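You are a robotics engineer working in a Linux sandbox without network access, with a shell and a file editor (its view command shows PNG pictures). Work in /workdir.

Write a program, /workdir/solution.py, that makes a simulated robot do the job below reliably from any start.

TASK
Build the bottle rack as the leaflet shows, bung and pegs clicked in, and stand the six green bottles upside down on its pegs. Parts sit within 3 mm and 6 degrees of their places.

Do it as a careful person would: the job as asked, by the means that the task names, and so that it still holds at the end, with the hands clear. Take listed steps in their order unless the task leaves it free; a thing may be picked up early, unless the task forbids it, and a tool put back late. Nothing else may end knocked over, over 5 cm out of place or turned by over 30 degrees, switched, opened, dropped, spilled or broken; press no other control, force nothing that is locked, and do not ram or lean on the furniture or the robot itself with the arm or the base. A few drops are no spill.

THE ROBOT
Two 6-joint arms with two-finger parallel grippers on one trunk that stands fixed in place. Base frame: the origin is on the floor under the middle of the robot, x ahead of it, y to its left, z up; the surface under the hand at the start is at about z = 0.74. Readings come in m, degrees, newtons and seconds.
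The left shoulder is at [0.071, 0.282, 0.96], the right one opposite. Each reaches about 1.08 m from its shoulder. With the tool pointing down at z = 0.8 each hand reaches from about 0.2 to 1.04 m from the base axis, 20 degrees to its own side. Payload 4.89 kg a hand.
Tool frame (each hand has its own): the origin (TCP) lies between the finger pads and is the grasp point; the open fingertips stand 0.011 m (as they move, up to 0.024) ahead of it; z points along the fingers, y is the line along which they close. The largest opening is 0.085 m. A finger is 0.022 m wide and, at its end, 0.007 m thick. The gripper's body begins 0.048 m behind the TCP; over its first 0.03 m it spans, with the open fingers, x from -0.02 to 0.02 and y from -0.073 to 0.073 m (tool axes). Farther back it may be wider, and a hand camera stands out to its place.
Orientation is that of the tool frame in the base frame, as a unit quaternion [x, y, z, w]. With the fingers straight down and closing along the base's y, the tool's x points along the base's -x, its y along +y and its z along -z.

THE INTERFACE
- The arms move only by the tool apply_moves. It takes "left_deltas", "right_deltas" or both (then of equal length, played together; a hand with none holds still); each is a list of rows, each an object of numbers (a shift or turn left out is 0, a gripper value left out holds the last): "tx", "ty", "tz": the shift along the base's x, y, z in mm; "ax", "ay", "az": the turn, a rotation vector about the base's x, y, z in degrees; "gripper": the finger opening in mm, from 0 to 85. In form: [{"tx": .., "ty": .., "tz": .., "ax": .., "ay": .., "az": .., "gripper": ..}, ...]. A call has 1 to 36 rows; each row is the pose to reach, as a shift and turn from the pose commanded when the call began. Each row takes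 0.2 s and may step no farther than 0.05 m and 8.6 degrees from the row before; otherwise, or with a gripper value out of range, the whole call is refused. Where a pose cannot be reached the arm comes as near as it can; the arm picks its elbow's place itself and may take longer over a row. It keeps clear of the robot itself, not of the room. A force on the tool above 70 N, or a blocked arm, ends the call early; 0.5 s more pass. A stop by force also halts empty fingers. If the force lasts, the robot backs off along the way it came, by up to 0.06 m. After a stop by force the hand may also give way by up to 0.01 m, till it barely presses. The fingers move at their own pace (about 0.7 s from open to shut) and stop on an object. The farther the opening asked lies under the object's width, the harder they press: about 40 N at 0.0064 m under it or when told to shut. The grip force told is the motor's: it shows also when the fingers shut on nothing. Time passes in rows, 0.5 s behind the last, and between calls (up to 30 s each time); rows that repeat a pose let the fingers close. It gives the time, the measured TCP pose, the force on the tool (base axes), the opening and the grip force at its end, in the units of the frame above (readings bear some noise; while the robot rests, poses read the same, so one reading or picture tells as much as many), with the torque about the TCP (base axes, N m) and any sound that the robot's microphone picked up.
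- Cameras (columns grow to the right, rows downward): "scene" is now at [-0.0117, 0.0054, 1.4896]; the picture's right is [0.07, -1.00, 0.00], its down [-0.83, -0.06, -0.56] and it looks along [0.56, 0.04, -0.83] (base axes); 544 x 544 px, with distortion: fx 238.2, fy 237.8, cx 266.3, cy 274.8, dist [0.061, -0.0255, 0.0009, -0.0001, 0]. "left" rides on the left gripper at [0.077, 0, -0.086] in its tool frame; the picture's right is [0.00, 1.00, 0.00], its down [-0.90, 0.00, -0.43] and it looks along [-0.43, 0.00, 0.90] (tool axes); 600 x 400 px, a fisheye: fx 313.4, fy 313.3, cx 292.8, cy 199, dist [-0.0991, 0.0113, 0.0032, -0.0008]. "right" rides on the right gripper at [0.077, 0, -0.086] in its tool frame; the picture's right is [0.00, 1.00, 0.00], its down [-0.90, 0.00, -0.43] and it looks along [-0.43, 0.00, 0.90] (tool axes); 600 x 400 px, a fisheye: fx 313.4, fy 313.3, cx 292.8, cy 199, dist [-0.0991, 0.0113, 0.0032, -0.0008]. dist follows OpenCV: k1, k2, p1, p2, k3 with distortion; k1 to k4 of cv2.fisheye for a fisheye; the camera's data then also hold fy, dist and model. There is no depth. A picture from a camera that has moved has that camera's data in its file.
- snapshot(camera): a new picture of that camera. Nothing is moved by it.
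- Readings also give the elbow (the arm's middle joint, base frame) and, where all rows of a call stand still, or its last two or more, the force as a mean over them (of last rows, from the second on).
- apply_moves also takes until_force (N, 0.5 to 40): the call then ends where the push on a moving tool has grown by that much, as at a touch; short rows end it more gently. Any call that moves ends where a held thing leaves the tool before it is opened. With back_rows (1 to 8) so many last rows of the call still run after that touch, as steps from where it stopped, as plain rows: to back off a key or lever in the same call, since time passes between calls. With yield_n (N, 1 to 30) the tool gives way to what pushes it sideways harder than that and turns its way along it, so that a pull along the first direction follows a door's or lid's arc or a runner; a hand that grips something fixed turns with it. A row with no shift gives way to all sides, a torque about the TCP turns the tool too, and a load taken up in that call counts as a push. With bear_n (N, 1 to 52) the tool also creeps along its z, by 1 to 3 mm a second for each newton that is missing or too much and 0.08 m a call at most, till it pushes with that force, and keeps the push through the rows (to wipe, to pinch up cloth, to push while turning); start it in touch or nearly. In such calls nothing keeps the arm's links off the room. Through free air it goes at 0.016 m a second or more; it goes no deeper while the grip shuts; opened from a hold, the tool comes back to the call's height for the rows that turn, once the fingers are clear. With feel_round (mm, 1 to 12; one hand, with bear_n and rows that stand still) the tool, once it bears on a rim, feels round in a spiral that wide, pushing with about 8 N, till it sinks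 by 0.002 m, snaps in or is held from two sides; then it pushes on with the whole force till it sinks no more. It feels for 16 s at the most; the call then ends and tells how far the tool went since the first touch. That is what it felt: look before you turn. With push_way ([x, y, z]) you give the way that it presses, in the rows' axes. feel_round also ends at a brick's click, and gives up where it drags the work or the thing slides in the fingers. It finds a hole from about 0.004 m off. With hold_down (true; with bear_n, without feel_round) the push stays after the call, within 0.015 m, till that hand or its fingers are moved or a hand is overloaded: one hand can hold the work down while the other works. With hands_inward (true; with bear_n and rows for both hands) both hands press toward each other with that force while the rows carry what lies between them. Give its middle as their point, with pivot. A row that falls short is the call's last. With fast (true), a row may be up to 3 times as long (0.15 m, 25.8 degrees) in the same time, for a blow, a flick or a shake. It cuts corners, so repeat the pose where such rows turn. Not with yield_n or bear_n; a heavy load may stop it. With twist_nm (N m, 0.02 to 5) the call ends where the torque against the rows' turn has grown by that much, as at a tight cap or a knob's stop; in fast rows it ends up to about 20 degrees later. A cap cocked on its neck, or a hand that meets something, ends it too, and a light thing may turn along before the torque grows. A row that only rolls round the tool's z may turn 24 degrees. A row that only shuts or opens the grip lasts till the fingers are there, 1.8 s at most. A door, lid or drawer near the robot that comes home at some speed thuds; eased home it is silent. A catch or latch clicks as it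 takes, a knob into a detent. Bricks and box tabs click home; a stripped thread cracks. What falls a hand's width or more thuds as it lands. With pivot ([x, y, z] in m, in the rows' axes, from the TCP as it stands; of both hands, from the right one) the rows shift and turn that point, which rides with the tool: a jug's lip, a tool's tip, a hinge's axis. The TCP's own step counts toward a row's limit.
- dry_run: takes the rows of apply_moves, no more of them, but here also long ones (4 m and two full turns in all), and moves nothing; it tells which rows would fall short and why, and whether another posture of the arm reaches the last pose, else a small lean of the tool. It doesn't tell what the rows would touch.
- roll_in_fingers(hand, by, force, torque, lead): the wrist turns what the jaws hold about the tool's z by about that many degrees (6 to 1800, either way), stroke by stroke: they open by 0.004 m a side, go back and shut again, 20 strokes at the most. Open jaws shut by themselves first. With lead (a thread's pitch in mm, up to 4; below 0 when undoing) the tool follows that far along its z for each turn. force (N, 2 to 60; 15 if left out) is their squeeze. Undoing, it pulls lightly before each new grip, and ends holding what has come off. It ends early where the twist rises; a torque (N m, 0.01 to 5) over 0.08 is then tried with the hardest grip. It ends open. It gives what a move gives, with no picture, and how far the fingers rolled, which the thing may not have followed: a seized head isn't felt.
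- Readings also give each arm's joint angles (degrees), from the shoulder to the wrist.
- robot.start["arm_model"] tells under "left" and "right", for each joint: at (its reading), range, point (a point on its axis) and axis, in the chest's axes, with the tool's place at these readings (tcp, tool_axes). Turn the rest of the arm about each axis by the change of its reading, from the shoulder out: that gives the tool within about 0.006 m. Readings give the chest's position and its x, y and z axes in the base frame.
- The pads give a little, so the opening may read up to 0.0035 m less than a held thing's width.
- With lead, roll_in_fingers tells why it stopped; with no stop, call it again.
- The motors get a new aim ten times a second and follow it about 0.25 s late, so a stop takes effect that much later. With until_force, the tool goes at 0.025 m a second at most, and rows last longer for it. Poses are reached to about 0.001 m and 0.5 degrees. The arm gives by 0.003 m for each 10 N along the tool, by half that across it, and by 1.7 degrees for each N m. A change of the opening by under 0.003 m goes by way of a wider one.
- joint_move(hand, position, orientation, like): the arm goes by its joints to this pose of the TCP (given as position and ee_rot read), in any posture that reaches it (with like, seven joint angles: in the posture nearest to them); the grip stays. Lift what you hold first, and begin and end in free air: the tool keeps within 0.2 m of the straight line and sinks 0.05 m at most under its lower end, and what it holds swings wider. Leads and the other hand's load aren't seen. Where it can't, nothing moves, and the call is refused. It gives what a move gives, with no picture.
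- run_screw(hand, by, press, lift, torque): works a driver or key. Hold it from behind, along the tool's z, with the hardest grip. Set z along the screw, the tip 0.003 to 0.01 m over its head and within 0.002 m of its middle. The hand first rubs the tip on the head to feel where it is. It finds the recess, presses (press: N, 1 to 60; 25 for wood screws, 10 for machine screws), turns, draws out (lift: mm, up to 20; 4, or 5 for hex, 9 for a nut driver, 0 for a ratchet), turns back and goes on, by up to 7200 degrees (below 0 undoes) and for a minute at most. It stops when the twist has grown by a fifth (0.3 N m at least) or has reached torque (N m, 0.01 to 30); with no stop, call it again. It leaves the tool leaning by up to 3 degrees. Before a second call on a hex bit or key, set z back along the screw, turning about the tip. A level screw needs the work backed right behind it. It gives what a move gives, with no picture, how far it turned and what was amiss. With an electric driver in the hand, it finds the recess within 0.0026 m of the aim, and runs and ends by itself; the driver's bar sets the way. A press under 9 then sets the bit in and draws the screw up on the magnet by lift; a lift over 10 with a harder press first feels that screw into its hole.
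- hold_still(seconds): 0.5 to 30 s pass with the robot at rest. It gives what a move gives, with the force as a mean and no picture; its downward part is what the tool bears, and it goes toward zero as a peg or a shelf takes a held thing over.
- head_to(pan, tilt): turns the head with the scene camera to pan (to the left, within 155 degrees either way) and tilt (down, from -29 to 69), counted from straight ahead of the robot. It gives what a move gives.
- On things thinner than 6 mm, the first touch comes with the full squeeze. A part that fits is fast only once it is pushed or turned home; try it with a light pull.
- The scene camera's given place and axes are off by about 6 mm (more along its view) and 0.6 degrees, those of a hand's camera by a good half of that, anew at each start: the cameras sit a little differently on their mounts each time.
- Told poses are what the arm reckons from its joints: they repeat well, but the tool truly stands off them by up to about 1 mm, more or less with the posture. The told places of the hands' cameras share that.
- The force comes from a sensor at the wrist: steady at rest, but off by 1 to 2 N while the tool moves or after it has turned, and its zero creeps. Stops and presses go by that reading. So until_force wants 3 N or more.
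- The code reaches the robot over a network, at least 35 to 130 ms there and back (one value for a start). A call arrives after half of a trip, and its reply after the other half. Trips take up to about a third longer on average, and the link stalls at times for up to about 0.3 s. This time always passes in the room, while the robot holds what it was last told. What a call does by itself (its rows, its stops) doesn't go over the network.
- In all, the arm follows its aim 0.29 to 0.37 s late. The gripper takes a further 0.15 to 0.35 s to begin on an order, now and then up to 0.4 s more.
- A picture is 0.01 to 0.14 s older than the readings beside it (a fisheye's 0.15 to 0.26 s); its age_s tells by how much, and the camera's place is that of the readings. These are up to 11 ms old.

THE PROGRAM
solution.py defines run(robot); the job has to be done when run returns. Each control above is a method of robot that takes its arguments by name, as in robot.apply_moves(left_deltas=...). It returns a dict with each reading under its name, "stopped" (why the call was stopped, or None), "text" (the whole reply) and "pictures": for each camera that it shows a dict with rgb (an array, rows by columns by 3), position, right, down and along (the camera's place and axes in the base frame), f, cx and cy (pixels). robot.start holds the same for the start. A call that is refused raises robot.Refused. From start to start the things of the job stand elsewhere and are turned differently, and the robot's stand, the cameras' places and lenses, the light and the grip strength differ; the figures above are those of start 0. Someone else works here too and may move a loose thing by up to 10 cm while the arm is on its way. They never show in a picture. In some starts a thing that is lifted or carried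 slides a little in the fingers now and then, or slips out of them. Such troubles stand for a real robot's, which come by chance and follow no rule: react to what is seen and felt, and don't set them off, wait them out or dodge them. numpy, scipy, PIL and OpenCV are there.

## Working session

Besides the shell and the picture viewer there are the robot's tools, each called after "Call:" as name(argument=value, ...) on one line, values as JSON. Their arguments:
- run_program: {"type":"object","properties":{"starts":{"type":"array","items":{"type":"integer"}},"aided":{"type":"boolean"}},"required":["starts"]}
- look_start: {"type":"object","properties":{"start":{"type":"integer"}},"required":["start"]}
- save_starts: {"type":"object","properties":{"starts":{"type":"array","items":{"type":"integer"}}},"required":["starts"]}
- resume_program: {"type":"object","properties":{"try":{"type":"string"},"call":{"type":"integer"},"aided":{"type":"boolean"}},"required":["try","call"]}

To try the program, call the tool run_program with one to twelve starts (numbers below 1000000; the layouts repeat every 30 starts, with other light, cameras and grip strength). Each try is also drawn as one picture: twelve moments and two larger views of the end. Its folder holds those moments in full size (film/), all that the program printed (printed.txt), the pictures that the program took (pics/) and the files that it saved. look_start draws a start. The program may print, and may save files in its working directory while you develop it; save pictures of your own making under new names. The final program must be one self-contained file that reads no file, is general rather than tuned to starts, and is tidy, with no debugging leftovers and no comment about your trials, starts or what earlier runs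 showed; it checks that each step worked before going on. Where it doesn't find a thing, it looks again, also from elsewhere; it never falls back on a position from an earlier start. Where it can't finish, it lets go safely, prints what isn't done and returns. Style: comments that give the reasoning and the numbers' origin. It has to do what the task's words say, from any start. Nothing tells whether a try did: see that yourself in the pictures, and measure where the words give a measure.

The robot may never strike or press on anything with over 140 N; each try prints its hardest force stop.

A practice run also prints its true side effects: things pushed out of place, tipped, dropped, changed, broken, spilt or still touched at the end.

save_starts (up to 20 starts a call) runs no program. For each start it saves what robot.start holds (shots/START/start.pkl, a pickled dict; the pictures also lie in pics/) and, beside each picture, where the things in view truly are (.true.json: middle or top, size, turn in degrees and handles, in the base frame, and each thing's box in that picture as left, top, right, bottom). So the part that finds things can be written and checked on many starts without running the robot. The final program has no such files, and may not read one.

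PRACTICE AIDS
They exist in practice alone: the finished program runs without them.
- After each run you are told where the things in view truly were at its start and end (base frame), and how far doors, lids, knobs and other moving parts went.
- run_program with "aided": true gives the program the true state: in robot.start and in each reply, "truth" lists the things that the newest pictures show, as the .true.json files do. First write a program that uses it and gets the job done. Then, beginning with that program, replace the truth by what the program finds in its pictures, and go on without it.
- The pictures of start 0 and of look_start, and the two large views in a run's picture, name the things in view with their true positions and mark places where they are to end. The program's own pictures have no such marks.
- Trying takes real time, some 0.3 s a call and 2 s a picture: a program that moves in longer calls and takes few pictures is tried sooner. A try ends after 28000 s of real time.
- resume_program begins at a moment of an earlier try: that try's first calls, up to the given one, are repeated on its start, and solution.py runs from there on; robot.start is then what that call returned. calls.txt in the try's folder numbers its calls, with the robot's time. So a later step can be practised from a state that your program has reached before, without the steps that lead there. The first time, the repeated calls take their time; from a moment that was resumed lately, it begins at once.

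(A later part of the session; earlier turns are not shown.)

Call:
run_program(starts=[166,167,168,169,170,171,172,173,174,175,176,177])

```text
start 166: the program ran to its end; ended at 768 s after 350 calls; force stops 0; side effects: none; picture: runs/042_start166/film.png
truly, at the start (base frame, m): drip pan middle [0.575, 0.055, 0.749], turned -98.0 degrees; peg rail middle [0.535, -0.198, 0.755], turned 0.0 degrees; peg rail middle [0.535, -0.274, 0.755], turned 0.0 degrees; stubby beer bottle middle [0.403, 0.175, 0.815], turned -108.0 degrees; stubby beer bottle middle [0.464, 0.314, 0.819], turned -90.0 degrees; stubby beer bottle middle [0.662, 0.479, 0.819], turned 85.0 degrees; stubby beer bottle middle [0.387, 0.0, 0.815], turned 153.0 degrees; stubby beer bottle middle [0.448, 0.468, 0.819], turned -110.0 degrees; stubby beer bottle middle [0.53, 0.432, 0.819], turned 104.0 degrees; drain bung middle [0.431, -0.401, 0.756], turned -147.0 degrees; bottle peg middle [0.419, -0.113, 0.78], turned -174.0 degrees; bottle peg middle [0.73, -0.442, 0.78], turned -124.0 degrees; bottle peg middle [0.794, -0.29, 0.78], turned 84.0 degrees; bottle peg middle [0.514, -0.504, 0.78], turned -44.0 degrees; bottle peg middle [0.609, -0.515, 0.78], turned -20.0 degrees; bottle peg middle [0.484, -0.401, 0.784], turned 75.0 degrees
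truly, at the end (base frame, m): drip pan middle [0.576, 0.056, 0.749], turned -97.0 degrees; peg rail middle [0.627, 0.049, 0.755], turned 83.0 degrees; peg rail middle [0.524, 0.062, 0.755], turned 83.0 degrees; stubby beer bottle middle [0.627, 0.049, 0.846], turned -69.0 degrees; stubby beer bottle middle [0.615, -0.042, 0.846], turned -78.0 degrees; stubby beer bottle middle [0.512, -0.029, 0.846], turned 118.0 degrees; stubby beer bottle middle [0.638, 0.141, 0.846], turned 19.0 degrees; stubby beer bottle middle [0.524, 0.063, 0.846], turned -52.0 degrees; stubby beer bottle middle [0.535, 0.153, 0.846], turned 98.0 degrees; drain bung middle [0.57, 0.01, 0.757], turned -125.0 degrees; bottle peg middle [0.616, -0.042, 0.798], turned -179.0 degrees; bottle peg middle [0.627, 0.049, 0.798], turned -101.0 degrees; bottle peg middle [0.639, 0.141, 0.798], turned 106.0 degrees; bottle peg middle [0.513, -0.029, 0.798], turned -11.0 degrees; bottle peg middle [0.524, 0.062, 0.798], turned -16.0 degrees; bottle peg middle [0.536, 0.154, 0.798], turned 101.0 degrees
The rack is built and holds the six bottles.

start 167: the program ran to its end; ended at 810 s after 383 calls; force stops 0; side effects: none; picture: runs/042_start167/film.png
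truly, at the start (base frame, m): drip pan middle [0.649, 0.097, 0.749], turned -83.0 degrees; peg rail middle [0.635, -0.148, 0.755], turned 0.0 degrees; peg rail middle [0.635, -0.224, 0.755], turned 0.0 degrees; stubby beer bottle middle [0.502, 0.475, 0.819], turned -171.0 degrees; stubby beer bottle middle [0.472, 0.192, 0.815], turned 114.0 degrees; stubby beer bottle middle [0.602, 0.504, 0.819], turned 109.0 degrees; stubby beer bottle middle [0.648, 0.338, 0.819], turned -70.0 degrees; stubby beer bottle middle [0.766, 0.501, 0.819], turned -54.0 degrees; stubby beer bottle middle [0.736, 0.329, 0.819], turned -71.0 degrees; drain bung middle [0.844, -0.169, 0.752], turned 132.0 degrees; bottle peg middle [0.488, 0.104, 0.78], turned -75.0 degrees; bottle peg middle [0.629, -0.432, 0.78], turned -106.0 degrees; bottle peg middle [0.436, -0.229, 0.78], turned -117.0 degrees; bottle peg middle [0.716, -0.406, 0.78], turned -167.0 degrees; bottle peg middle [0.502, -0.297, 0.784], turned -130.0 degrees; bottle peg middle [0.968, -0.217, 0.78], turned 121.0 degrees
truly, at the end (base frame, m): drip pan middle [0.649, 0.1, 0.749], turned -82.0 degrees; peg rail middle [0.701, 0.107, 0.755], turned 98.0 degrees; peg rail middle [0.598, 0.094, 0.755], turned 98.0 degrees; stubby beer bottle middle [0.584, 0.184, 0.846], turned 18.0 degrees; stubby beer bottle middle [0.687, 0.198, 0.846], turned 82.0 degrees; stubby beer bottle middle [0.597, 0.094, 0.846], turned 109.0 degrees; stubby beer bottle middle [0.699, 0.107, 0.846], turned -73.0 degrees; stubby beer bottle middle [0.609, 0.002, 0.846], turned -90.0 degrees; stubby beer bottle middle [0.711, 0.016, 0.846], turned -71.0 degrees; drain bung middle [0.655, 0.054, 0.757], turned 140.0 degrees; bottle peg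 middle [0.713, 0.016, 0.798], turned -99.0 degrees; bottle peg middle [0.598, 0.094, 0.798], turned -88.0 degrees; bottle peg middle [0.688, 0.199, 0.798], turned -109.0 degrees; bottle peg middle [0.61, 0.002, 0.798], turned -149.0 degrees; bottle peg middle [0.701, 0.107, 0.798], turned -123.0 degrees; bottle peg middle [0.585, 0.185, 0.798], turned 139.0 degrees
Setback: a rail has not gone down between its ribs.
Setback: a rail has not gone down between its ribs.
The rack is built and holds the six bottles.

start 168: the program ran to its end; ended at 1076 s after 587 calls; force stops 0; side effects: none; picture: runs/042_start168/film.png
truly, at the start (base frame, m): drip pan middle [0.533, 0.044, 0.749], turned 2.0 degrees; peg rail middle [0.535, -0.198, 0.755], turned 0.0 degrees; peg rail middle [0.535, -0.274, 0.755], turned 0.0 degrees; stubby beer bottle middle [0.414, 0.395, 0.819], turned -89.0 degrees; stubby beer bottle middle [0.415, 0.285, 0.819], turned -89.0 degrees; stubby beer bottle middle [0.55, 0.406, 0.819], turned -152.0 degrees; stubby beer bottle middle [0.509, 0.287, 0.819], turned -89.0 degrees; stubby beer bottle middle [0.664, 0.382, 0.819], turned 64.0 degrees; stubby beer bottle middle [0.603, 0.288, 0.819], turned -89.0 degrees; drain bung middle [0.438, -0.107, 0.752], turned 169.0 degrees; bottle peg middle [0.619, -0.46, 0.78], turned 13.0 degrees; bottle peg middle [0.522, -0.469, 0.78], turned 103.0 degrees; bottle peg middle [0.557, -0.109, 0.78], turned 93.0 degrees; bottle peg middle [0.828, -0.212, 0.78], turned -104.0 degrees; bottle peg middle [0.811, -0.299, 0.78], turned -115.0 degrees; bottle peg middle [0.346, -0.297, 0.78], turned -68.0 degrees
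truly, at the end (base frame, m): drip pan middle [0.535, 0.045, 0.749], turned 2.0 degrees; peg rail middle [0.532, 0.097, 0.755], turned 2.0 degrees; peg rail middle [0.533, -0.198, 0.755], turned 0.0 degrees; stubby beer bottle middle [0.414, 0.395, 0.819], turned -89.0 degrees; stubby beer bottle middle [0.415, 0.285, 0.819], turned -89.0 degrees; stubby beer bottle middle [0.55, 0.406, 0.819], turned -152.0 degrees; stubby beer bottle middle [0.509, 0.287, 0.819], turned -89.0 degrees; stubby beer bottle middle [0.664, 0.382, 0.819], turned 64.0 degrees; stubby beer bottle middle [0.603, 0.288, 0.819], turned -89.0 degrees; drain bung middle [0.581, 0.046, 0.757], turned 170.0 degrees; bottle peg middle [0.619, -0.46, 0.78], turned 13.0 degrees; bottle peg middle [0.522, -0.469, 0.78], turned 103.0 degrees; bottle peg middle [0.557, -0.109, 0.78], turned 93.0 degrees; bottle peg middle [0.828, -0.212, 0.78], turned -104.0 degrees; bottle peg middle [0.811, -0.299, 0.78], turned -115.0 degrees; bottle peg middle [0.346, -0.297, 0.78], turned -68.0 degrees
Setback: a rail has not gone down between its ribs.
Setback: a rail has not gone down between its ribs.
Setback: a rail has not gone down between its ribs.
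Setback: a rail has not gone down between its ribs.
Setback: a rail has not gone down between its ribs.
Setback: the right hand's load slipped out.
Setback: a rail is not where it was seen.
Setback: the right hand's load slipped out.
Setback: a rail has not gone down between its ribs.
Setback: a rail has not gone down between its ribs.
Setback: a rail has not gone down between its ribs.
Setback: a rail has not gone down between its ribs.
Setback: a rail has not gone down between its ribs.
Setback: a rail has not gone down between its ribs.
Setback: a rail has not gone down between its ribs.
Setback: a rail has not gone down between its ribs.
Setback: a rail has not gone down between its ribs.
Setback: a rail has not gone down between its ribs.
Setback: a rail has not gone down between its ribs.
Setback: a rail has not gone down between its ribs.
Setback: a rail has not gone down between its ribs.
Not done: the second rail (0 of 1 in place), the first row of pegs (0 of 3 in place), the second row of pegs (0 of 3 in place), the first row of bottles (0 of 3 in place), the second row of bottles (0 of 3 in place).

start 169: the program ran to its end; ended at 762 s after 342 calls; force stops 0; side effects: none; picture: runs/042_start169/film.png
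truly, at the start (base frame, m): drip pan middle [0.627, 0.07, 0.749], turned -179.0 degrees; peg rail middle [0.658, -0.12, 0.755], turned 2.0 degrees; peg rail middle [0.796, -0.432, 0.751], turned -15.0 degrees; stubby beer bottle middle [0.699, 0.422, 0.819], turned -141.0 degrees; stubby beer bottle middle [0.754, 0.338, 0.819], turned -172.0 degrees; stubby beer bottle middle [0.779, 0.232, 0.815], turned -35.0 degrees; stubby beer bottle middle [0.645, 0.305, 0.819], turned 126.0 degrees; stubby beer bottle middle [0.815, 0.443, 0.819], turned -139.0 degrees; stubby beer bottle middle [0.514, 0.229, 0.815], turned -119.0 degrees; drain bung middle [0.668, -0.258, 0.756], turned 11.0 degrees; bottle peg middle [0.678, -0.202, 0.784], turned -10.0 degrees; bottle peg middle [0.59, -0.205, 0.784], turned -71.0 degrees; bottle peg middle [0.766, -0.203, 0.784], turned 140.0 degrees; bottle peg middle [0.528, -0.268, 0.784], turned -124.0 degrees; bottle peg middle [0.878, -0.307, 0.78], turned 139.0 degrees; bottle peg middle [0.995, -0.151, 0.78], turned 20.0 degrees
truly, at the end (base frame, m): drip pan middle [0.626, 0.07, 0.749], turned -179.0 degrees; peg rail middle [0.626, 0.018, 0.755], turned 1.0 degrees; peg rail middle [0.625, 0.123, 0.755], turned 1.0 degrees; stubby beer bottle middle [0.624, 0.123, 0.846], turned -49.0 degrees; stubby beer bottle middle [0.716, 0.125, 0.846], turned -17.0 degrees; stubby beer bottle middle [0.625, 0.018, 0.846], turned -135.0 degrees; stubby beer bottle middle [0.534, 0.017, 0.846], turned 64.0 degrees; stubby beer bottle middle [0.532, 0.121, 0.846], turned 9.0 degrees; stubby beer bottle middle [0.717, 0.019, 0.846], turned -51.0 degrees; drain bung middle [0.58, 0.07, 0.757], turned -30.0 degrees; bottle peg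 middle [0.534, 0.017, 0.798], turned 1.0 degrees; bottle peg middle [0.627, 0.018, 0.798], turned -61.0 degrees; bottle peg middle [0.718, 0.02, 0.798], turned 150.0 degrees; bottle peg middle [0.533, 0.121, 0.798], turned -112.0 degrees; bottle peg middle [0.625, 0.123, 0.798], turned 160.0 degrees; bottle peg middle [0.717, 0.124, 0.798], turned 31.0 degrees
Setback: a rail has not gone down between its ribs.
The rack is built and holds the six bottles.

start 170: the program ran to its end; ended at 780 s after 352 calls; force stops 0; side effects: none; picture: runs/042_start170/film.png
truly, at the start (base frame, m): drip pan middle [0.74, -0.019, 0.749], turned -85.0 degrees; peg rail middle [0.685, -0.248, 0.755], turned 0.0 degrees; peg rail middle [0.685, -0.324, 0.755], turned 0.0 degrees; stubby beer bottle middle [0.563, 0.111, 0.815], turned 96.0 degrees; stubby beer bottle middle [0.539, -0.001, 0.815], turned 121.0 degrees; stubby beer bottle middle [0.534, 0.249, 0.819], turned 6.0 degrees; stubby beer bottle middle [0.668, 0.254, 0.819], turned -158.0 degrees; stubby beer bottle middle [0.617, 0.406, 0.819], turned 66.0 degrees; stubby beer bottle middle [0.784, 0.29, 0.819], turned 98.0 degrees; drain bung middle [0.711, -0.395, 0.756], turned 129.0 degrees; bottle peg middle [0.539, -0.425, 0.784], turned 10.0 degrees; bottle peg middle [0.84, -0.546, 0.78], turned 48.0 degrees; bottle peg middle [0.641, -0.419, 0.784], turned -33.0 degrees; bottle peg middle [0.641, -0.539, 0.78], turned 72.0 degrees; bottle peg middle [0.535, -0.115, 0.78], turned 88.0 degrees; bottle peg middle [0.774, -0.576, 0.78], turned 53.0 degrees
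truly, at the end (base frame, m): drip pan middle [0.741, -0.018, 0.749], turned -85.0 degrees; peg rail middle [0.792, -0.013, 0.755], turned 96.0 degrees; peg rail middle [0.689, -0.022, 0.755], turned 95.0 degrees; stubby beer bottle middle [0.791, -0.013, 0.846], turned 100.0 degrees; stubby beer bottle middle [0.782, 0.079, 0.846], turned 55.0 degrees; stubby beer bottle middle [0.687, -0.022, 0.846], turned -159.0 degrees; stubby beer bottle middle [0.8, -0.104, 0.846], turned -1.0 degrees; stubby beer bottle middle [0.696, -0.114, 0.846], turned 149.0 degrees; stubby beer bottle middle [0.679, 0.069, 0.846], turned 88.0 degrees; bottle peg middle [0.801, -0.104, 0.798], turned 25.0 degrees; bottle peg middle [0.689, -0.022, 0.798], turned 66.0 degrees; bottle peg middle [0.783, 0.079, 0.798], turned -7.0 degrees; bottle peg middle [0.697, -0.114, 0.798], turned 97.0 degrees; bottle peg middle [0.792, -0.013, 0.798], turned 83.0 degrees; bottle peg middle [0.68, 0.069, 0.798], turned 107.0 degrees
Setback: the left hand's load slipped out.
The rack is built and holds the six bottles.

start 171: the program ran to its end; ended at 762 s after 345 calls; force stops 0; side effects: none; picture: runs/042_start171/film.png
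truly, at the start (base frame, m): drip pan middle [0.598, 0.027, 0.749], turned -87.0 degrees; peg rail middle [0.585, -0.198, 0.755], turned 0.0 degrees; peg rail middle [0.585, -0.274, 0.755], turned 0.0 degrees; stubby beer bottle middle [0.449, 0.426, 0.819], turned -64.0 degrees; stubby beer bottle middle [0.692, 0.237, 0.819], turned 172.0 degrees; stubby beer bottle middle [0.584, 0.257, 0.819], turned 177.0 degrees; stubby beer bottle middle [0.449, 0.341, 0.819], turned -9.0 degrees; stubby beer bottle middle [0.631, 0.377, 0.819], turned -116.0 degrees; stubby beer bottle middle [0.418, 0.027, 0.815], turned 125.0 degrees; drain bung middle [0.64, -0.519, 0.752], turned -45.0 degrees; bottle peg middle [0.518, -0.518, 0.78], turned -106.0 degrees; bottle peg middle [0.514, -0.401, 0.784], turned 142.0 degrees; bottle peg middle [0.444, -0.398, 0.784], turned -119.0 degrees; bottle peg middle [0.44, -0.1, 0.78], turned -170.0 degrees; bottle peg middle [0.692, -0.486, 0.78], turned -91.0 degrees; bottle peg middle [0.684, -0.352, 0.784], turned 58.0 degrees
truly, at the end (base frame, m): drip pan middle [0.598, 0.029, 0.749], turned -86.0 degrees; peg rail middle [0.65, 0.032, 0.755], turned 94.0 degrees; peg rail middle [0.546, 0.026, 0.755], turned 94.0 degrees; stubby beer bottle middle [0.551, -0.065, 0.846], turned -64.0 degrees; stubby beer bottle middle [0.655, -0.058, 0.846], turned 31.0 degrees; stubby beer bottle middle [0.65, 0.034, 0.846], turned 24.0 degrees; stubby beer bottle middle [0.539, 0.118, 0.846], turned -147.0 degrees; stubby beer bottle middle [0.545, 0.027, 0.846], turned -32.0 degrees; stubby beer bottle middle [0.643, 0.124, 0.846], turned 58.0 degrees; drain bung middle [0.601, -0.017, 0.757], turned -32.0 degrees; bottle peg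 middle [0.551, -0.066, 0.798], turned -83.0 degrees; bottle peg middle [0.65, 0.033, 0.798], turned 167.0 degrees; bottle peg middle [0.54, 0.118, 0.798], turned -76.0 degrees; bottle peg middle [0.656, -0.059, 0.798], turned -176.0 degrees; bottle peg middle [0.546, 0.026, 0.798], turned -58.0 degrees; bottle peg middle [0.644, 0.124, 0.798], turned 82.0 degrees
Setback: a rail is not where it was seen.
The rack is built and holds the six bottles.

start 172: the program ran to its end; ended at 785 s after 351 calls; force stops 0; side effects: none; picture: runs/042_start172/film.png
truly, at the start (base frame, m): drip pan middle [0.754, -0.031, 0.749], turned -82.0 degrees; peg rail middle [0.735, -0.248, 0.755], turned 0.0 degrees; peg rail middle [0.735, -0.324, 0.755], turned 0.0 degrees; stubby beer bottle middle [0.777, 0.309, 0.819], turned -84.0 degrees; stubby beer bottle middle [0.575, 0.088, 0.815], turned -9.0 degrees; stubby beer bottle middle [0.598, 0.388, 0.819], turned 156.0 degrees; stubby beer bottle middle [0.608, 0.239, 0.819], turned -159.0 degrees; stubby beer bottle middle [0.821, 0.396, 0.819], turned -142.0 degrees; stubby beer bottle middle [0.693, 0.328, 0.819], turned -14.0 degrees; drain bung middle [0.671, -0.565, 0.752], turned 98.0 degrees; bottle peg middle [0.582, -0.17, 0.78], turned -6.0 degrees; bottle peg middle [0.944, -0.405, 0.78], turned -38.0 degrees; bottle peg middle [0.676, -0.409, 0.784], turned 136.0 degrees; bottle peg middle [0.75, -0.426, 0.784], turned 106.0 degrees; bottle peg middle [0.625, -0.529, 0.78], turned 93.0 degrees; bottle peg middle [0.534, -0.435, 0.78], turned 137.0 degrees
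truly, at the end (base frame, m): drip pan middle [0.752, -0.03, 0.749], turned -82.0 degrees; peg rail middle [0.803, -0.022, 0.755], turned 98.0 degrees; peg rail middle [0.7, -0.036, 0.755], turned 98.0 degrees; stubby beer bottle middle [0.815, -0.113, 0.846], turned -59.0 degrees; stubby beer bottle middle [0.79, 0.069, 0.846], turned -174.0 degrees; stubby beer bottle middle [0.712, -0.126, 0.846], turned 61.0 degrees; stubby beer bottle middle [0.802, -0.022, 0.846], turned 6.0 degrees; stubby beer bottle middle [0.699, -0.037, 0.846], turned -2.0 degrees; stubby beer bottle middle [0.687, 0.056, 0.846], turned -148.0 degrees; drain bung middle [0.758, -0.075, 0.757], turned 124.0 degrees; bottle peg middle [0.804, -0.022, 0.798], turned -21.0 degrees; bottle peg middle [0.791, 0.069, 0.798], turned 153.0 degrees; bottle peg middle [0.713, -0.127, 0.798], turned 113.0 degrees; bottle peg middle [0.7, -0.036, 0.798], turned 120.0 degrees; bottle peg middle [0.688, 0.055, 0.798], turned 154.0 degrees
The rack is built and holds the six bottles.

start 173: the program ran to its end; ended at 853 s after 390 calls; force stops 0; side effects: none; picture: runs/042_start173/film.png
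truly, at the start (base frame, m): drip pan middle [0.622, -0.032, 0.749], turned -93.0 degrees; peg rail middle [0.585, -0.248, 0.755], turned 0.0 degrees; peg rail middle [0.585, -0.324, 0.755], turned 0.0 degrees; stubby beer bottle middle [0.543, 0.204, 0.819], turned -168.0 degrees; stubby beer bottle middle [0.456, 0.002, 0.815], turned 139.0 degrees; stubby beer bottle middle [0.585, 0.327, 0.819], turned -3.0 degrees; stubby beer bottle middle [0.456, 0.109, 0.815], turned -27.0 degrees; stubby beer bottle middle [0.715, 0.387, 0.819], turned 47.0 degrees; stubby beer bottle middle [0.671, 0.29, 0.819], turned 29.0 degrees; drain bung middle [0.638, -0.509, 0.752], turned 108.0 degrees; bottle peg middle [0.536, -0.575, 0.78], turned 163.0 degrees; bottle peg middle [0.392, -0.255, 0.78], turned -157.0 degrees; bottle peg middle [0.464, -0.074, 0.78], turned 144.0 degrees; bottle peg middle [0.668, -0.45, 0.784], turned -65.0 degrees; bottle peg middle [0.861, -0.39, 0.78], turned 56.0 degrees; bottle peg middle [0.486, -0.511, 0.78], turned -88.0 degrees
truly, at the end (base frame, m): drip pan middle [0.623, -0.032, 0.749], turned -93.0 degrees; peg rail middle [0.675, -0.034, 0.755], turned 87.0 degrees; peg rail middle [0.572, -0.03, 0.755], turned 87.0 degrees; stubby beer bottle middle [0.671, -0.125, 0.846], turned -4.0 degrees; stubby beer bottle middle [0.679, 0.058, 0.846], turned 38.0 degrees; stubby beer bottle middle [0.571, -0.03, 0.846], turned -164.0 degrees; stubby beer bottle middle [0.674, -0.034, 0.846], turned -155.0 degrees; stubby beer bottle middle [0.567, -0.121, 0.846], turned 161.0 degrees; stubby beer bottle middle [0.575, 0.062, 0.846], turned 158.0 degrees; drain bung middle [0.621, -0.078, 0.757], turned -173.0 degrees; bottle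 peg middle [0.568, -0.122, 0.798], turned -173.0 degrees; bottle peg middle [0.675, -0.034, 0.798], turned -120.0 degrees; bottle peg middle [0.68, 0.058, 0.798], turned 101.0 degrees; bottle peg middle [0.671, -0.126, 0.798], turned -47.0 degrees; bottle peg middle [0.572, -0.03, 0.798], turned 74.0 degrees; bottle peg middle [0.576, 0.062, 0.798], turned -20.0 degrees
Setback: a bung is not where it was seen.
Setback: the right hand's load slipped out.
The rack is built and holds the six bottles.

start 174: the program ran to its end; ended at 849 s after 389 calls; force stops 0; side effects: none; picture: runs/042_start174/film.png
truly, at the start (base frame, m): drip pan middle [0.669, -0.038, 0.749], turned -99.0 degrees; peg rail middle [0.639, -0.286, 0.755], turned 1.0 degrees; peg rail middle [0.64, -0.362, 0.755], turned 1.0 degrees; stubby beer bottle middle [0.602, 0.343, 0.819], turned 12.0 degrees; stubby beer bottle middle [0.475, 0.047, 0.815], turned -111.0 degrees; stubby beer bottle middle [0.667, 0.201, 0.819], turned -149.0 degrees; stubby beer bottle middle [0.495, 0.377, 0.819], turned 26.0 degrees; stubby beer bottle middle [0.714, 0.329, 0.819], turned -39.0 degrees; stubby beer bottle middle [0.495, 0.199, 0.819], turned -14.0 degrees; drain bung middle [0.919, -0.385, 0.752], turned -100.0 degrees; bottle peg middle [0.716, -0.419, 0.784], turned -40.0 degrees; bottle peg middle [0.525, -0.596, 0.78], turned 164.0 degrees; bottle peg middle [0.492, -0.177, 0.78], turned -13.0 degrees; bottle peg middle [0.932, -0.487, 0.78], turned 15.0 degrees; bottle peg middle [0.446, -0.521, 0.78], turned -71.0 degrees; bottle peg middle [0.774, -0.551, 0.78], turned 145.0 degrees
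truly, at the end (base frame, m): drip pan middle [0.669, -0.035, 0.749], turned -98.0 degrees; peg rail middle [0.72, -0.042, 0.755], turned 82.0 degrees; peg rail middle [0.618, -0.027, 0.755], turned 82.0 degrees; stubby beer bottle middle [0.617, -0.026, 0.846], turned -172.0 degrees; stubby beer bottle middle [0.732, 0.049, 0.846], turned -68.0 degrees; stubby beer bottle middle [0.72, -0.041, 0.846], turned -23.0 degrees; stubby beer bottle middle [0.604, -0.117, 0.846], turned -178.0 degrees; stubby beer bottle middle [0.63, 0.064, 0.846], turned -119.0 degrees; stubby beer bottle middle [0.706, -0.133, 0.846], turned -154.0 degrees; drain bung middle [0.663, -0.08, 0.757], turned -88.0 degrees; bottle peg middle [0.707, -0.133, 0.798], turned -24.0 degrees; bottle peg middle [0.618, -0.027, 0.798], turned -164.0 degrees; bottle peg middle [0.733, 0.049, 0.798], turned -1.0 degrees; bottle peg middle [0.605, -0.118, 0.798], turned 18.0 degrees; bottle peg middle [0.72, -0.042, 0.798], turned -67.0 degrees; bottle peg middle [0.631, 0.064, 0.798], turned -177.0 degrees
Setback: a rail has not gone down between its ribs.
The rack is built and holds the six bottles.

start 175: the program ran to its end; ended at 745 s after 335 calls; force stops 0; side effects: none; picture: runs/042_start175/film.png
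truly, at the start (base frame, m): drip pan middle [0.701, 0.043, 0.749], turned -96.0 degrees; peg rail middle [0.684, -0.195, 0.755], turned 4.0 degrees; peg rail middle [0.66, -0.266, 0.755], turned 2.0 degrees; stubby beer bottle middle [0.53, 0.161, 0.815], turned -28.0 degrees; stubby beer bottle middle [0.703, 0.309, 0.819], turned 79.0 degrees; stubby beer bottle middle [0.665, 0.444, 0.819], turned -14.0 degrees; stubby beer bottle middle [0.526, 0.069, 0.815], turned 64.0 degrees; stubby beer bottle middle [0.792, 0.434, 0.819], turned -65.0 degrees; stubby beer bottle middle [0.804, 0.331, 0.819], turned 57.0 degrees; drain bung middle [0.753, -0.485, 0.752], turned 56.0 degrees; bottle peg middle [0.942, -0.234, 0.78], turned -165.0 degrees; bottle peg middle [0.716, -0.379, 0.784], turned 149.0 degrees; bottle peg middle [0.684, -0.495, 0.78], turned 93.0 degrees; bottle peg middle [0.554, -0.507, 0.78], turned 42.0 degrees; bottle peg middle [0.872, -0.408, 0.78], turned 157.0 degrees; bottle peg middle [0.888, -0.342, 0.78], turned -131.0 degrees
truly, at the end (base frame, m): drip pan middle [0.702, 0.044, 0.749], turned -96.0 degrees; peg rail middle [0.753, 0.039, 0.755], turned 84.0 degrees; peg rail middle [0.65, 0.048, 0.755], turned 84.0 degrees; stubby beer bottle middle [0.752, 0.039, 0.846], turned -139.0 degrees; stubby beer bottle middle [0.743, -0.053, 0.846], turned 127.0 degrees; stubby beer bottle middle [0.641, -0.044, 0.846], turned -141.0 degrees; stubby beer bottle middle [0.761, 0.131, 0.846], turned 110.0 degrees; stubby beer bottle middle [0.649, 0.048, 0.846], turned -89.0 degrees; stubby beer bottle middle [0.658, 0.139, 0.846], turned 149.0 degrees; drain bung middle [0.697, -0.002, 0.757], turned 71.0 degrees; bottle peg middle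 [0.744, -0.053, 0.798], turned -159.0 degrees; bottle peg middle [0.753, 0.039, 0.798], turned 163.0 degrees; bottle peg middle [0.659, 0.14, 0.798], turned 158.0 degrees; bottle peg middle [0.641, -0.043, 0.798], turned 67.0 degrees; bottle peg middle [0.65, 0.048, 0.798], turned -179.0 degrees; bottle peg middle [0.762, 0.131, 0.798], turned -77.0 degrees
The rack is built and holds the six bottles.

start 176: the program ran to its end; ended at 773 s after 345 calls; force stops 0; side effects: none; picture: runs/042_start176/film.png
truly, at the start (base frame, m): drip pan middle [0.728, -0.035, 0.749], turned -87.0 degrees; peg rail middle [0.735, -0.298, 0.755], turned 0.0 degrees; peg rail middle [0.735, -0.374, 0.755], turned 0.0 degrees; stubby beer bottle middle [0.627, 0.258, 0.819], turned 120.0 degrees; stubby beer bottle middle [0.553, -0.084, 0.815], turned -139.0 degrees; stubby beer bottle middle [0.638, 0.357, 0.819], turned -143.0 degrees; stubby beer bottle middle [0.746, 0.253, 0.819], turned -172.0 degrees; stubby beer bottle middle [0.749, 0.372, 0.819], turned 61.0 degrees; stubby beer bottle middle [0.871, 0.242, 0.819], turned -173.0 degrees; drain bung middle [0.935, -0.552, 0.752], turned -130.0 degrees; bottle peg middle [0.547, -0.48, 0.78], turned 20.0 degrees; bottle peg middle [0.722, -0.579, 0.78], turned -166.0 degrees; bottle peg middle [0.548, -0.336, 0.78], turned -7.0 degrees; bottle peg middle [0.612, -0.441, 0.784], turned 42.0 degrees; bottle peg middle [0.975, -0.379, 0.78], turned -62.0 degrees; bottle peg middle [0.576, -0.206, 0.78], turned 119.0 degrees
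truly, at the end (base frame, m): drip pan middle [0.73, -0.034, 0.749], turned -86.0 degrees; peg rail middle [0.782, -0.032, 0.755], turned 94.0 degrees; peg rail middle [0.678, -0.037, 0.755], turned 94.0 degrees; stubby beer bottle middle [0.787, -0.124, 0.846], turned 82.0 degrees; stubby beer bottle middle [0.775, 0.06, 0.846], turned -48.0 degrees; stubby beer bottle middle [0.677, -0.037, 0.846], turned -5.0 degrees; stubby beer bottle middle [0.781, -0.032, 0.846], turned 16.0 degrees; stubby beer bottle middle [0.683, -0.13, 0.846], turned 152.0 degrees; stubby beer bottle middle [0.672, 0.055, 0.846], turned 7.0 degrees; drain bung middle [0.733, -0.08, 0.757], turned -116.0 degrees; bottle peg middle [0.684, -0.129, 0.798], turned 34.0 degrees; bottle peg middle [0.678, -0.037, 0.798], turned -163.0 degrees; bottle peg middle [0.672, 0.055, 0.798], turned 16.0 degrees; bottle peg middle [0.788, -0.124, 0.798], turned 56.0 degrees; bottle peg middle [0.782, -0.032, 0.798], turned -69.0 degrees; bottle peg middle [0.776, 0.06, 0.798], turned 122.0 degrees
The rack is built and holds the six bottles.

start 177: the program ran to its end; ended at 786 s after 371 calls; force stops 0; side effects: none; picture: runs/042_start177/film.png
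truly, at the start (base frame, m): drip pan middle [0.754, -0.018, 0.749], turned -76.0 degrees; peg rail middle [0.735, -0.248, 0.755], turned 0.0 degrees; peg rail middle [0.735, -0.324, 0.755], turned 0.0 degrees; stubby beer bottle middle [0.615, 0.405, 0.819], turned -151.0 degrees; stubby beer bottle middle [0.574, 0.119, 0.815], turned 179.0 degrees; stubby beer bottle middle [0.725, 0.403, 0.819], turned -72.0 degrees; stubby beer bottle middle [0.607, 0.255, 0.819], turned 131.0 degrees; stubby beer bottle middle [0.839, 0.346, 0.819], turned 148.0 degrees; stubby beer bottle middle [0.768, 0.251, 0.819], turned -151.0 degrees; drain bung middle [0.816, -0.497, 0.752], turned 81.0 degrees; bottle peg middle [0.557, -0.188, 0.78], turned -95.0 degrees; bottle peg middle [0.806, -0.433, 0.784], turned 130.0 degrees; bottle peg middle [0.965, -0.4, 0.78], turned -80.0 degrees; bottle peg middle [0.729, -0.451, 0.784], turned 160.0 degrees; bottle peg middle [0.676, -0.511, 0.78], turned -114.0 degrees; bottle peg middle [0.793, -0.545, 0.78], turned -76.0 degrees
truly, at the end (base frame, m): drip pan middle [0.753, -0.017, 0.749], turned -76.0 degrees; peg rail middle [0.803, -0.004, 0.755], turned 104.0 degrees; peg rail middle [0.702, -0.03, 0.755], turned 104.0 degrees; stubby beer bottle middle [0.724, -0.119, 0.846], turned 15.0 degrees; stubby beer bottle middle [0.779, 0.085, 0.846], turned -4.0 degrees; stubby beer bottle middle [0.701, -0.03, 0.846], turned -74.0 degrees; stubby beer bottle middle [0.825, -0.093, 0.846], turned 73.0 degrees; stubby beer bottle middle [0.679, 0.06, 0.846], turned 46.0 degrees; stubby beer bottle middle [0.802, -0.004, 0.846], turned -5.0 degrees; bottle peg middle [0.826, -0.093, 0.798], turned -90.0 degrees; bottle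 peg middle [0.803, -0.004, 0.798], turned 144.0 degrees; bottle peg middle [0.78, 0.085, 0.798], turned -66.0 degrees; bottle peg middle [0.725, -0.119, 0.798], turned 172.0 degrees; bottle peg middle [0.702, -0.03, 0.798], turned -100.0 degrees; bottle peg middle [0.68, 0.059, 0.798], turned -62.0 degrees
The rack is built and holds the six bottles.
```

```bash
cd /workdir; cat dev/replay.py; ls runs/042_start168/ runs/042_start168/pics | head -80; sed -n 1,140p runs/042_start168/calls.txt | cut -c1-220
```

```text
"""views of an unaided run from its pics/: vs=load(run); vs['051_right']"""
__name__='x'
exec(open('/workdir/dev/log.py').read())
import json,glob,os
def load(run,gaps={}):
    st=pickle.load(open('/workdir/shots/%d/start.pkl'%(int(run.split('start')[1])%30),'rb')); V={}
    for f in sorted(glob.glob(f'/workdir/runs/{run}/pics/*t.png')):
        name=os.path.basename(f)[:-4]; h=name[4:]
        if name[:3]=='000': continue
        d=json.load(open(f[:-3]+'json')); d['rgb']=cv2.imread(f)[:,:,::-1]
        o,a=View(st['pictures'][h],np.array(st[h+'_position']),Rotation.from_quat(st[h+'_ee_rot']).as_matrix(),0.085).told
        V[name]=(d,o,a)
    pads={}
    def get(name,gap=0.085):
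        d,o,a=V[name]; R=np.array([d[k] for k in('right','down','along')]).T@a.T
        v=View(d,np.array(d['position'])-R@o,R,gap); v.d=d; v.name=name; v.side=name[4:]
        if v.side in pads: v.calibrate(pads[v.side])
        return v
    for h,n in(('left',3),('right',4)): pads[h]=seeming_pads([get(k) for k in [k for k in V if k[4:]==h][:n]])
    get.names=list(V)
    return get
runs/042_start168/:
calls.txt
film
film.png
pics
printed.txt
solution.py

runs/042_start168/pics:
000_left.json
000_left.png
000_right.json
000_right.png
000_scene.json
000_scene.png
002_left.json
002_left.png
005_left.json
005_left.png
007_left.json
007_left.png
010_right.json
010_right.png
012_right.json
012_right.png
015_right.json
015_right.png
017_right.json
017_right.png
020_right.json
020_right.png
027_right.json
027_right.png
036_right.json
036_right.png
044_right.json
044_right.png
052_right.json
052_right.png
054_right.json
054_right.png
057_right.json
057_right.png
061_right.json
061_right.png
064_right.json
064_right.png
066_right.json
066_right.png
069_right.json
069_right.png
076_right.json
076_right.png
085_right.json
085_right.png
088_right.json
088_right.png
090_right.json
090_right.png
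094_right.json
094_right.png
096_right.json
096_right.png
099_right.json
099_right.png
101_right.json
101_right.png
108_right.json
108_right.png
116_right.json
116_right.png
118_right.json
118_right.png
121_right.json
121_right.png
124_right.json
124_right.png
127_right.json
127_right.png
129_right.json
1 2.5 s apply_moves
2 2.5 s snapshot
3 5.5 s apply_moves
4 5.5 s snapshot
5 8.7 s apply_moves
6 8.7 s snapshot
7 12.2 s apply_moves
8 12.2 s snapshot
9 14.8 s apply_moves
10 14.8 s snapshot
11 18.2 s apply_moves
12 18.3 s snapshot
13 21.8 s apply_moves
14 21.9 s snapshot
15 55.7 s apply_moves
16 55.8 s snapshot
17 58.6 s apply_moves
18 60.5 s apply_moves
19 62.2 s apply_moves
20 63.3 s apply_moves
21 65.6 s apply_moves
22 65.6 s snapshot
23 67.3 s apply_moves
24 68.5 s apply_moves
25 71.8 s apply_moves
26 74.0 s apply_moves
27 75.7 s apply_moves
28 78.8 s apply_moves
29 78.9 s snapshot
30 82.0 s apply_moves
31 84.1 s apply_moves
32 85.8 s apply_moves
33 87.0 s apply_moves
34 90.7 s apply_moves
35 90.7 s snapshot
36 92.8 s apply_moves
37 94.7 s apply_moves
38 96.2 s apply_moves
39 97.5 s apply_moves
40 99.7 s apply_moves
41 99.8 s snapshot
42 102.5 s apply_moves
43 102.5 s snapshot
44 105.3 s apply_moves
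45 105.3 s snapshot
46 111.0 s hold_still
47 115.1 s apply_moves
48 115.2 s snapshot
49 117.9 s apply_moves
50 118.0 s snapshot
51 120.7 s apply_moves
52 120.7 s snapshot
53 126.7 s apply_moves
54 126.7 s snapshot
55 130.0 s apply_moves
56 132.1 s apply_moves
57 133.8 s apply_moves
58 135.1 s apply_moves
59 136.4 s apply_moves
60 136.4 s snapshot
61 138.4 s apply_moves
62 139.7 s apply_moves
63 141.6 s apply_moves
64 142.7 s apply_moves
65 144.4 s apply_moves
66 145.7 s apply_moves
67 147.8 s apply_moves
68 147.9 s snapshot
69 150.6 s apply_moves
70 150.6 s snapshot
71 153.4 s apply_moves
72 153.4 s snapshot
73 158.7 s hold_still
74 162.8 s apply_moves
75 162.8 s snapshot
76 165.6 s apply_moves
77 165.6 s snapshot
78 168.3 s apply_moves
79 168.4 s snapshot
80 174.6 s apply_moves
81 174.6 s snapshot
82 177.9 s apply_moves
83 180.0 s apply_moves
84 181.7 s apply_moves
85 183.0 s apply_moves
86 184.3 s apply_moves
87 184.3 s snapshot
88 186.2 s apply_moves
89 188.1 s apply_moves
90 189.2 s apply_moves
91 190.9 s apply_moves
92 192.2 s apply_moves
93 194.3 s apply_moves
94 194.4 s snapshot
95 197.1 s apply_moves
96 197.2 s snapshot
97 199.9 s apply_moves
98 199.9 s snapshot
99 205.8 s hold_still
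100 210.0 s apply_moves
101 210.0 s snapshot
102 212.8 s apply_moves
103 212.8 s snapshot
104 215.5 s apply_moves
105 215.6 s snapshot
106 221.9 s apply_moves
107 222.0 s snapshot
108 225.3 s apply_moves
109 227.4 s apply_moves
110 229.1 s apply_moves
111 230.4 s apply_moves
112 231.7 s apply_moves
113 231.8 s snapshot
114 233.8 s apply_moves
115 235.1 s apply_moves
116 236.8 s apply_moves
117 237.9 s apply_moves
118 239.6 s apply_moves
119 240.9 s apply_moves
120 243.0 s apply_moves
121 243.1 s snapshot
122 245.8 s apply_moves
123 245.8 s snapshot
124 248.6 s apply_moves
125 248.6 s snapshot
126 254.0 s hold_still
127 258.1 s apply_moves
128 258.2 s snapshot
129 260.9 s apply_moves
130 260.9 s snapshot
131 263.7 s apply_moves
132 263.7 s snapshot
133 269.8 s apply_moves
134 269.9 s snapshot
135 273.1 s apply_moves
136 275.3 s apply_moves
137 276.9 s apply_moves
138 278.2 s apply_moves
139 279.5 s apply_moves
140 279.6 s snapshot
```

```bash
cd /workdir && cat dev/v.py; ls runs/042_start168/pics | grep png | tr '\n' ' '; python dev/v.py 042_start168 0.8 3 0 pics/036_right.png pics/044_right.png pics/052_right.png pics/054_right.png pics/057_right.png pics/069_right.png pics/076_right.png pics/085_right.png pics/088_right.png
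```

```text
import sys,pickle,cv2,numpy as np
# usage: v.py run scale cols flip names...
run,scale,cols,flip=sys.argv[1],float(sys.argv[2]),int(sys.argv[3]),int(sys.argv[4])
import glob
d=glob.glob(f'/workdir/runs/{run}*')[0]
T=[]
for n in sys.argv[5:]:
    crop=None
    if ':' in n: n,c=n.split(':'); crop=list(map(int,c.split(',')))
    im=cv2.imread(f'{d}/{n}') if n.endswith(('.png','.jpg')) else pickle.load(open(f'{d}/{n}.pkl','rb'))['rgb'][:,:,::-1]
    if crop: im=im[crop[1]:crop[3],crop[0]:crop[2]]
    if flip: im=im[::-1,::-1]
    im=cv2.resize(im,None,fx=scale,fy=scale,interpolation=cv2.INTER_CUBIC if scale>1 else cv2.INTER_AREA)
    cv2.putText(im,n,(5,15),0,0.5,(0,255,255),1); T.append(im)
H=max(t.shape[0] for t in T);W=max(t.shape[1] for t in T)
T=[cv2.copyMakeBorder(t,0,H-t.shape[0],0,W-t.shape[1],0) for t in T]
while len(T)%cols: T.append(T[0]*0)
cv2.imwrite('/workdir/view/v.png',np.vstack([np.hstack(T[i:i+cols]) for i in range(0,len(T),cols)]))
000_left.png 000_right.png 000_scene.png 002_left.png 005_left.png 007_left.png 010_right.png 012_right.png 015_right.png 017_right.png 020_right.png 027_right.png 036_right.png 044_right.png 052_right.png 054_right.png 057_right.png 061_right.png 064_right.png 066_right.png 069_right.png 076_right.png 085_right.png 088_right.png 090_right.png 094_right.png 096_right.png 099_right.png 101_right.png 108_right.png 116_right.png 118_right.png 121_right.png 124_right.png 127_right.png 129_right.png 131_right.png 138_right.png 147_right.png 149_right.png 151_right.png 155_right.png 157_right.png 159_right.png 162_right.png 168_right.png 177_right.png 179_right.png 181_right.png 185_right.png 187_right.png 189_right.png 191_right.png 198_right.png 205_right.png 207_right.png 209_right.png 211_right.png 216_right.png 218_right.png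 220_right.png 222_right.png 231_right.png 233_right.png 235_right.png 238_right.png 244_right.png 250_right.png 257_right.png 259_right.png 266_right.png 268_right.png 271_right.png 274_right.png 276_right.png 278_right.png 280_right.png 287_right.png 289_right.png 296_right.png 298_right.png 300_right.png 304_right.png 306_right.png 308_right.png 310_right.png 316_right.png 319_right.png 327_right.png 329_right.png 331_right.png 334_right.png 337_right.png 339_right.png 341_right.png 347_right.png 349_right.png 358_right.png 360_right.png 362_right.png 365_right.png 367_right.png 369_right.png 371_right.png 378_right.png 386_right.png 388_right.png 390_right.png 394_right.png 396_right.png 398_right.png 400_right.png 406_right.png 414_right.png 417_right.png 419_right.png 422_right.png 424_right.png 426_right.png 428_right.png 434_right.png 443_right.png 445_right.png 447_right.png 450_right.png 452_right.png 454_right.png 456_right.png 463_right.png 470_right.png 472_right.png 474_right.png 477_right.png 479_right.png 481_right.png 484_right.png 490_right.png 498_right.png 500_right.png 502_right.png 505_right.png 507_right.png 509_right.png 512_right.png 518_right.png 520_right.png 528_right.png 530_right.png 532_right.png 535_right.png 537_right.png 539_right.png 542_right.png 548_right.png 550_right.png 557_right.png 559_right.png 561_right.png 564_right.png 566_right.png 568_right.png 571_right.png 577_right.png 579_right.png 587_right.png 589_right.png 591_right.png 594_right.png 596_right.png 598_right.png 600_right.png 607_right.png 614_right.png 616_right.png 618_right.png 621_right.png 623_right.png 625_right.png 627_right.png 634_right.png 
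```

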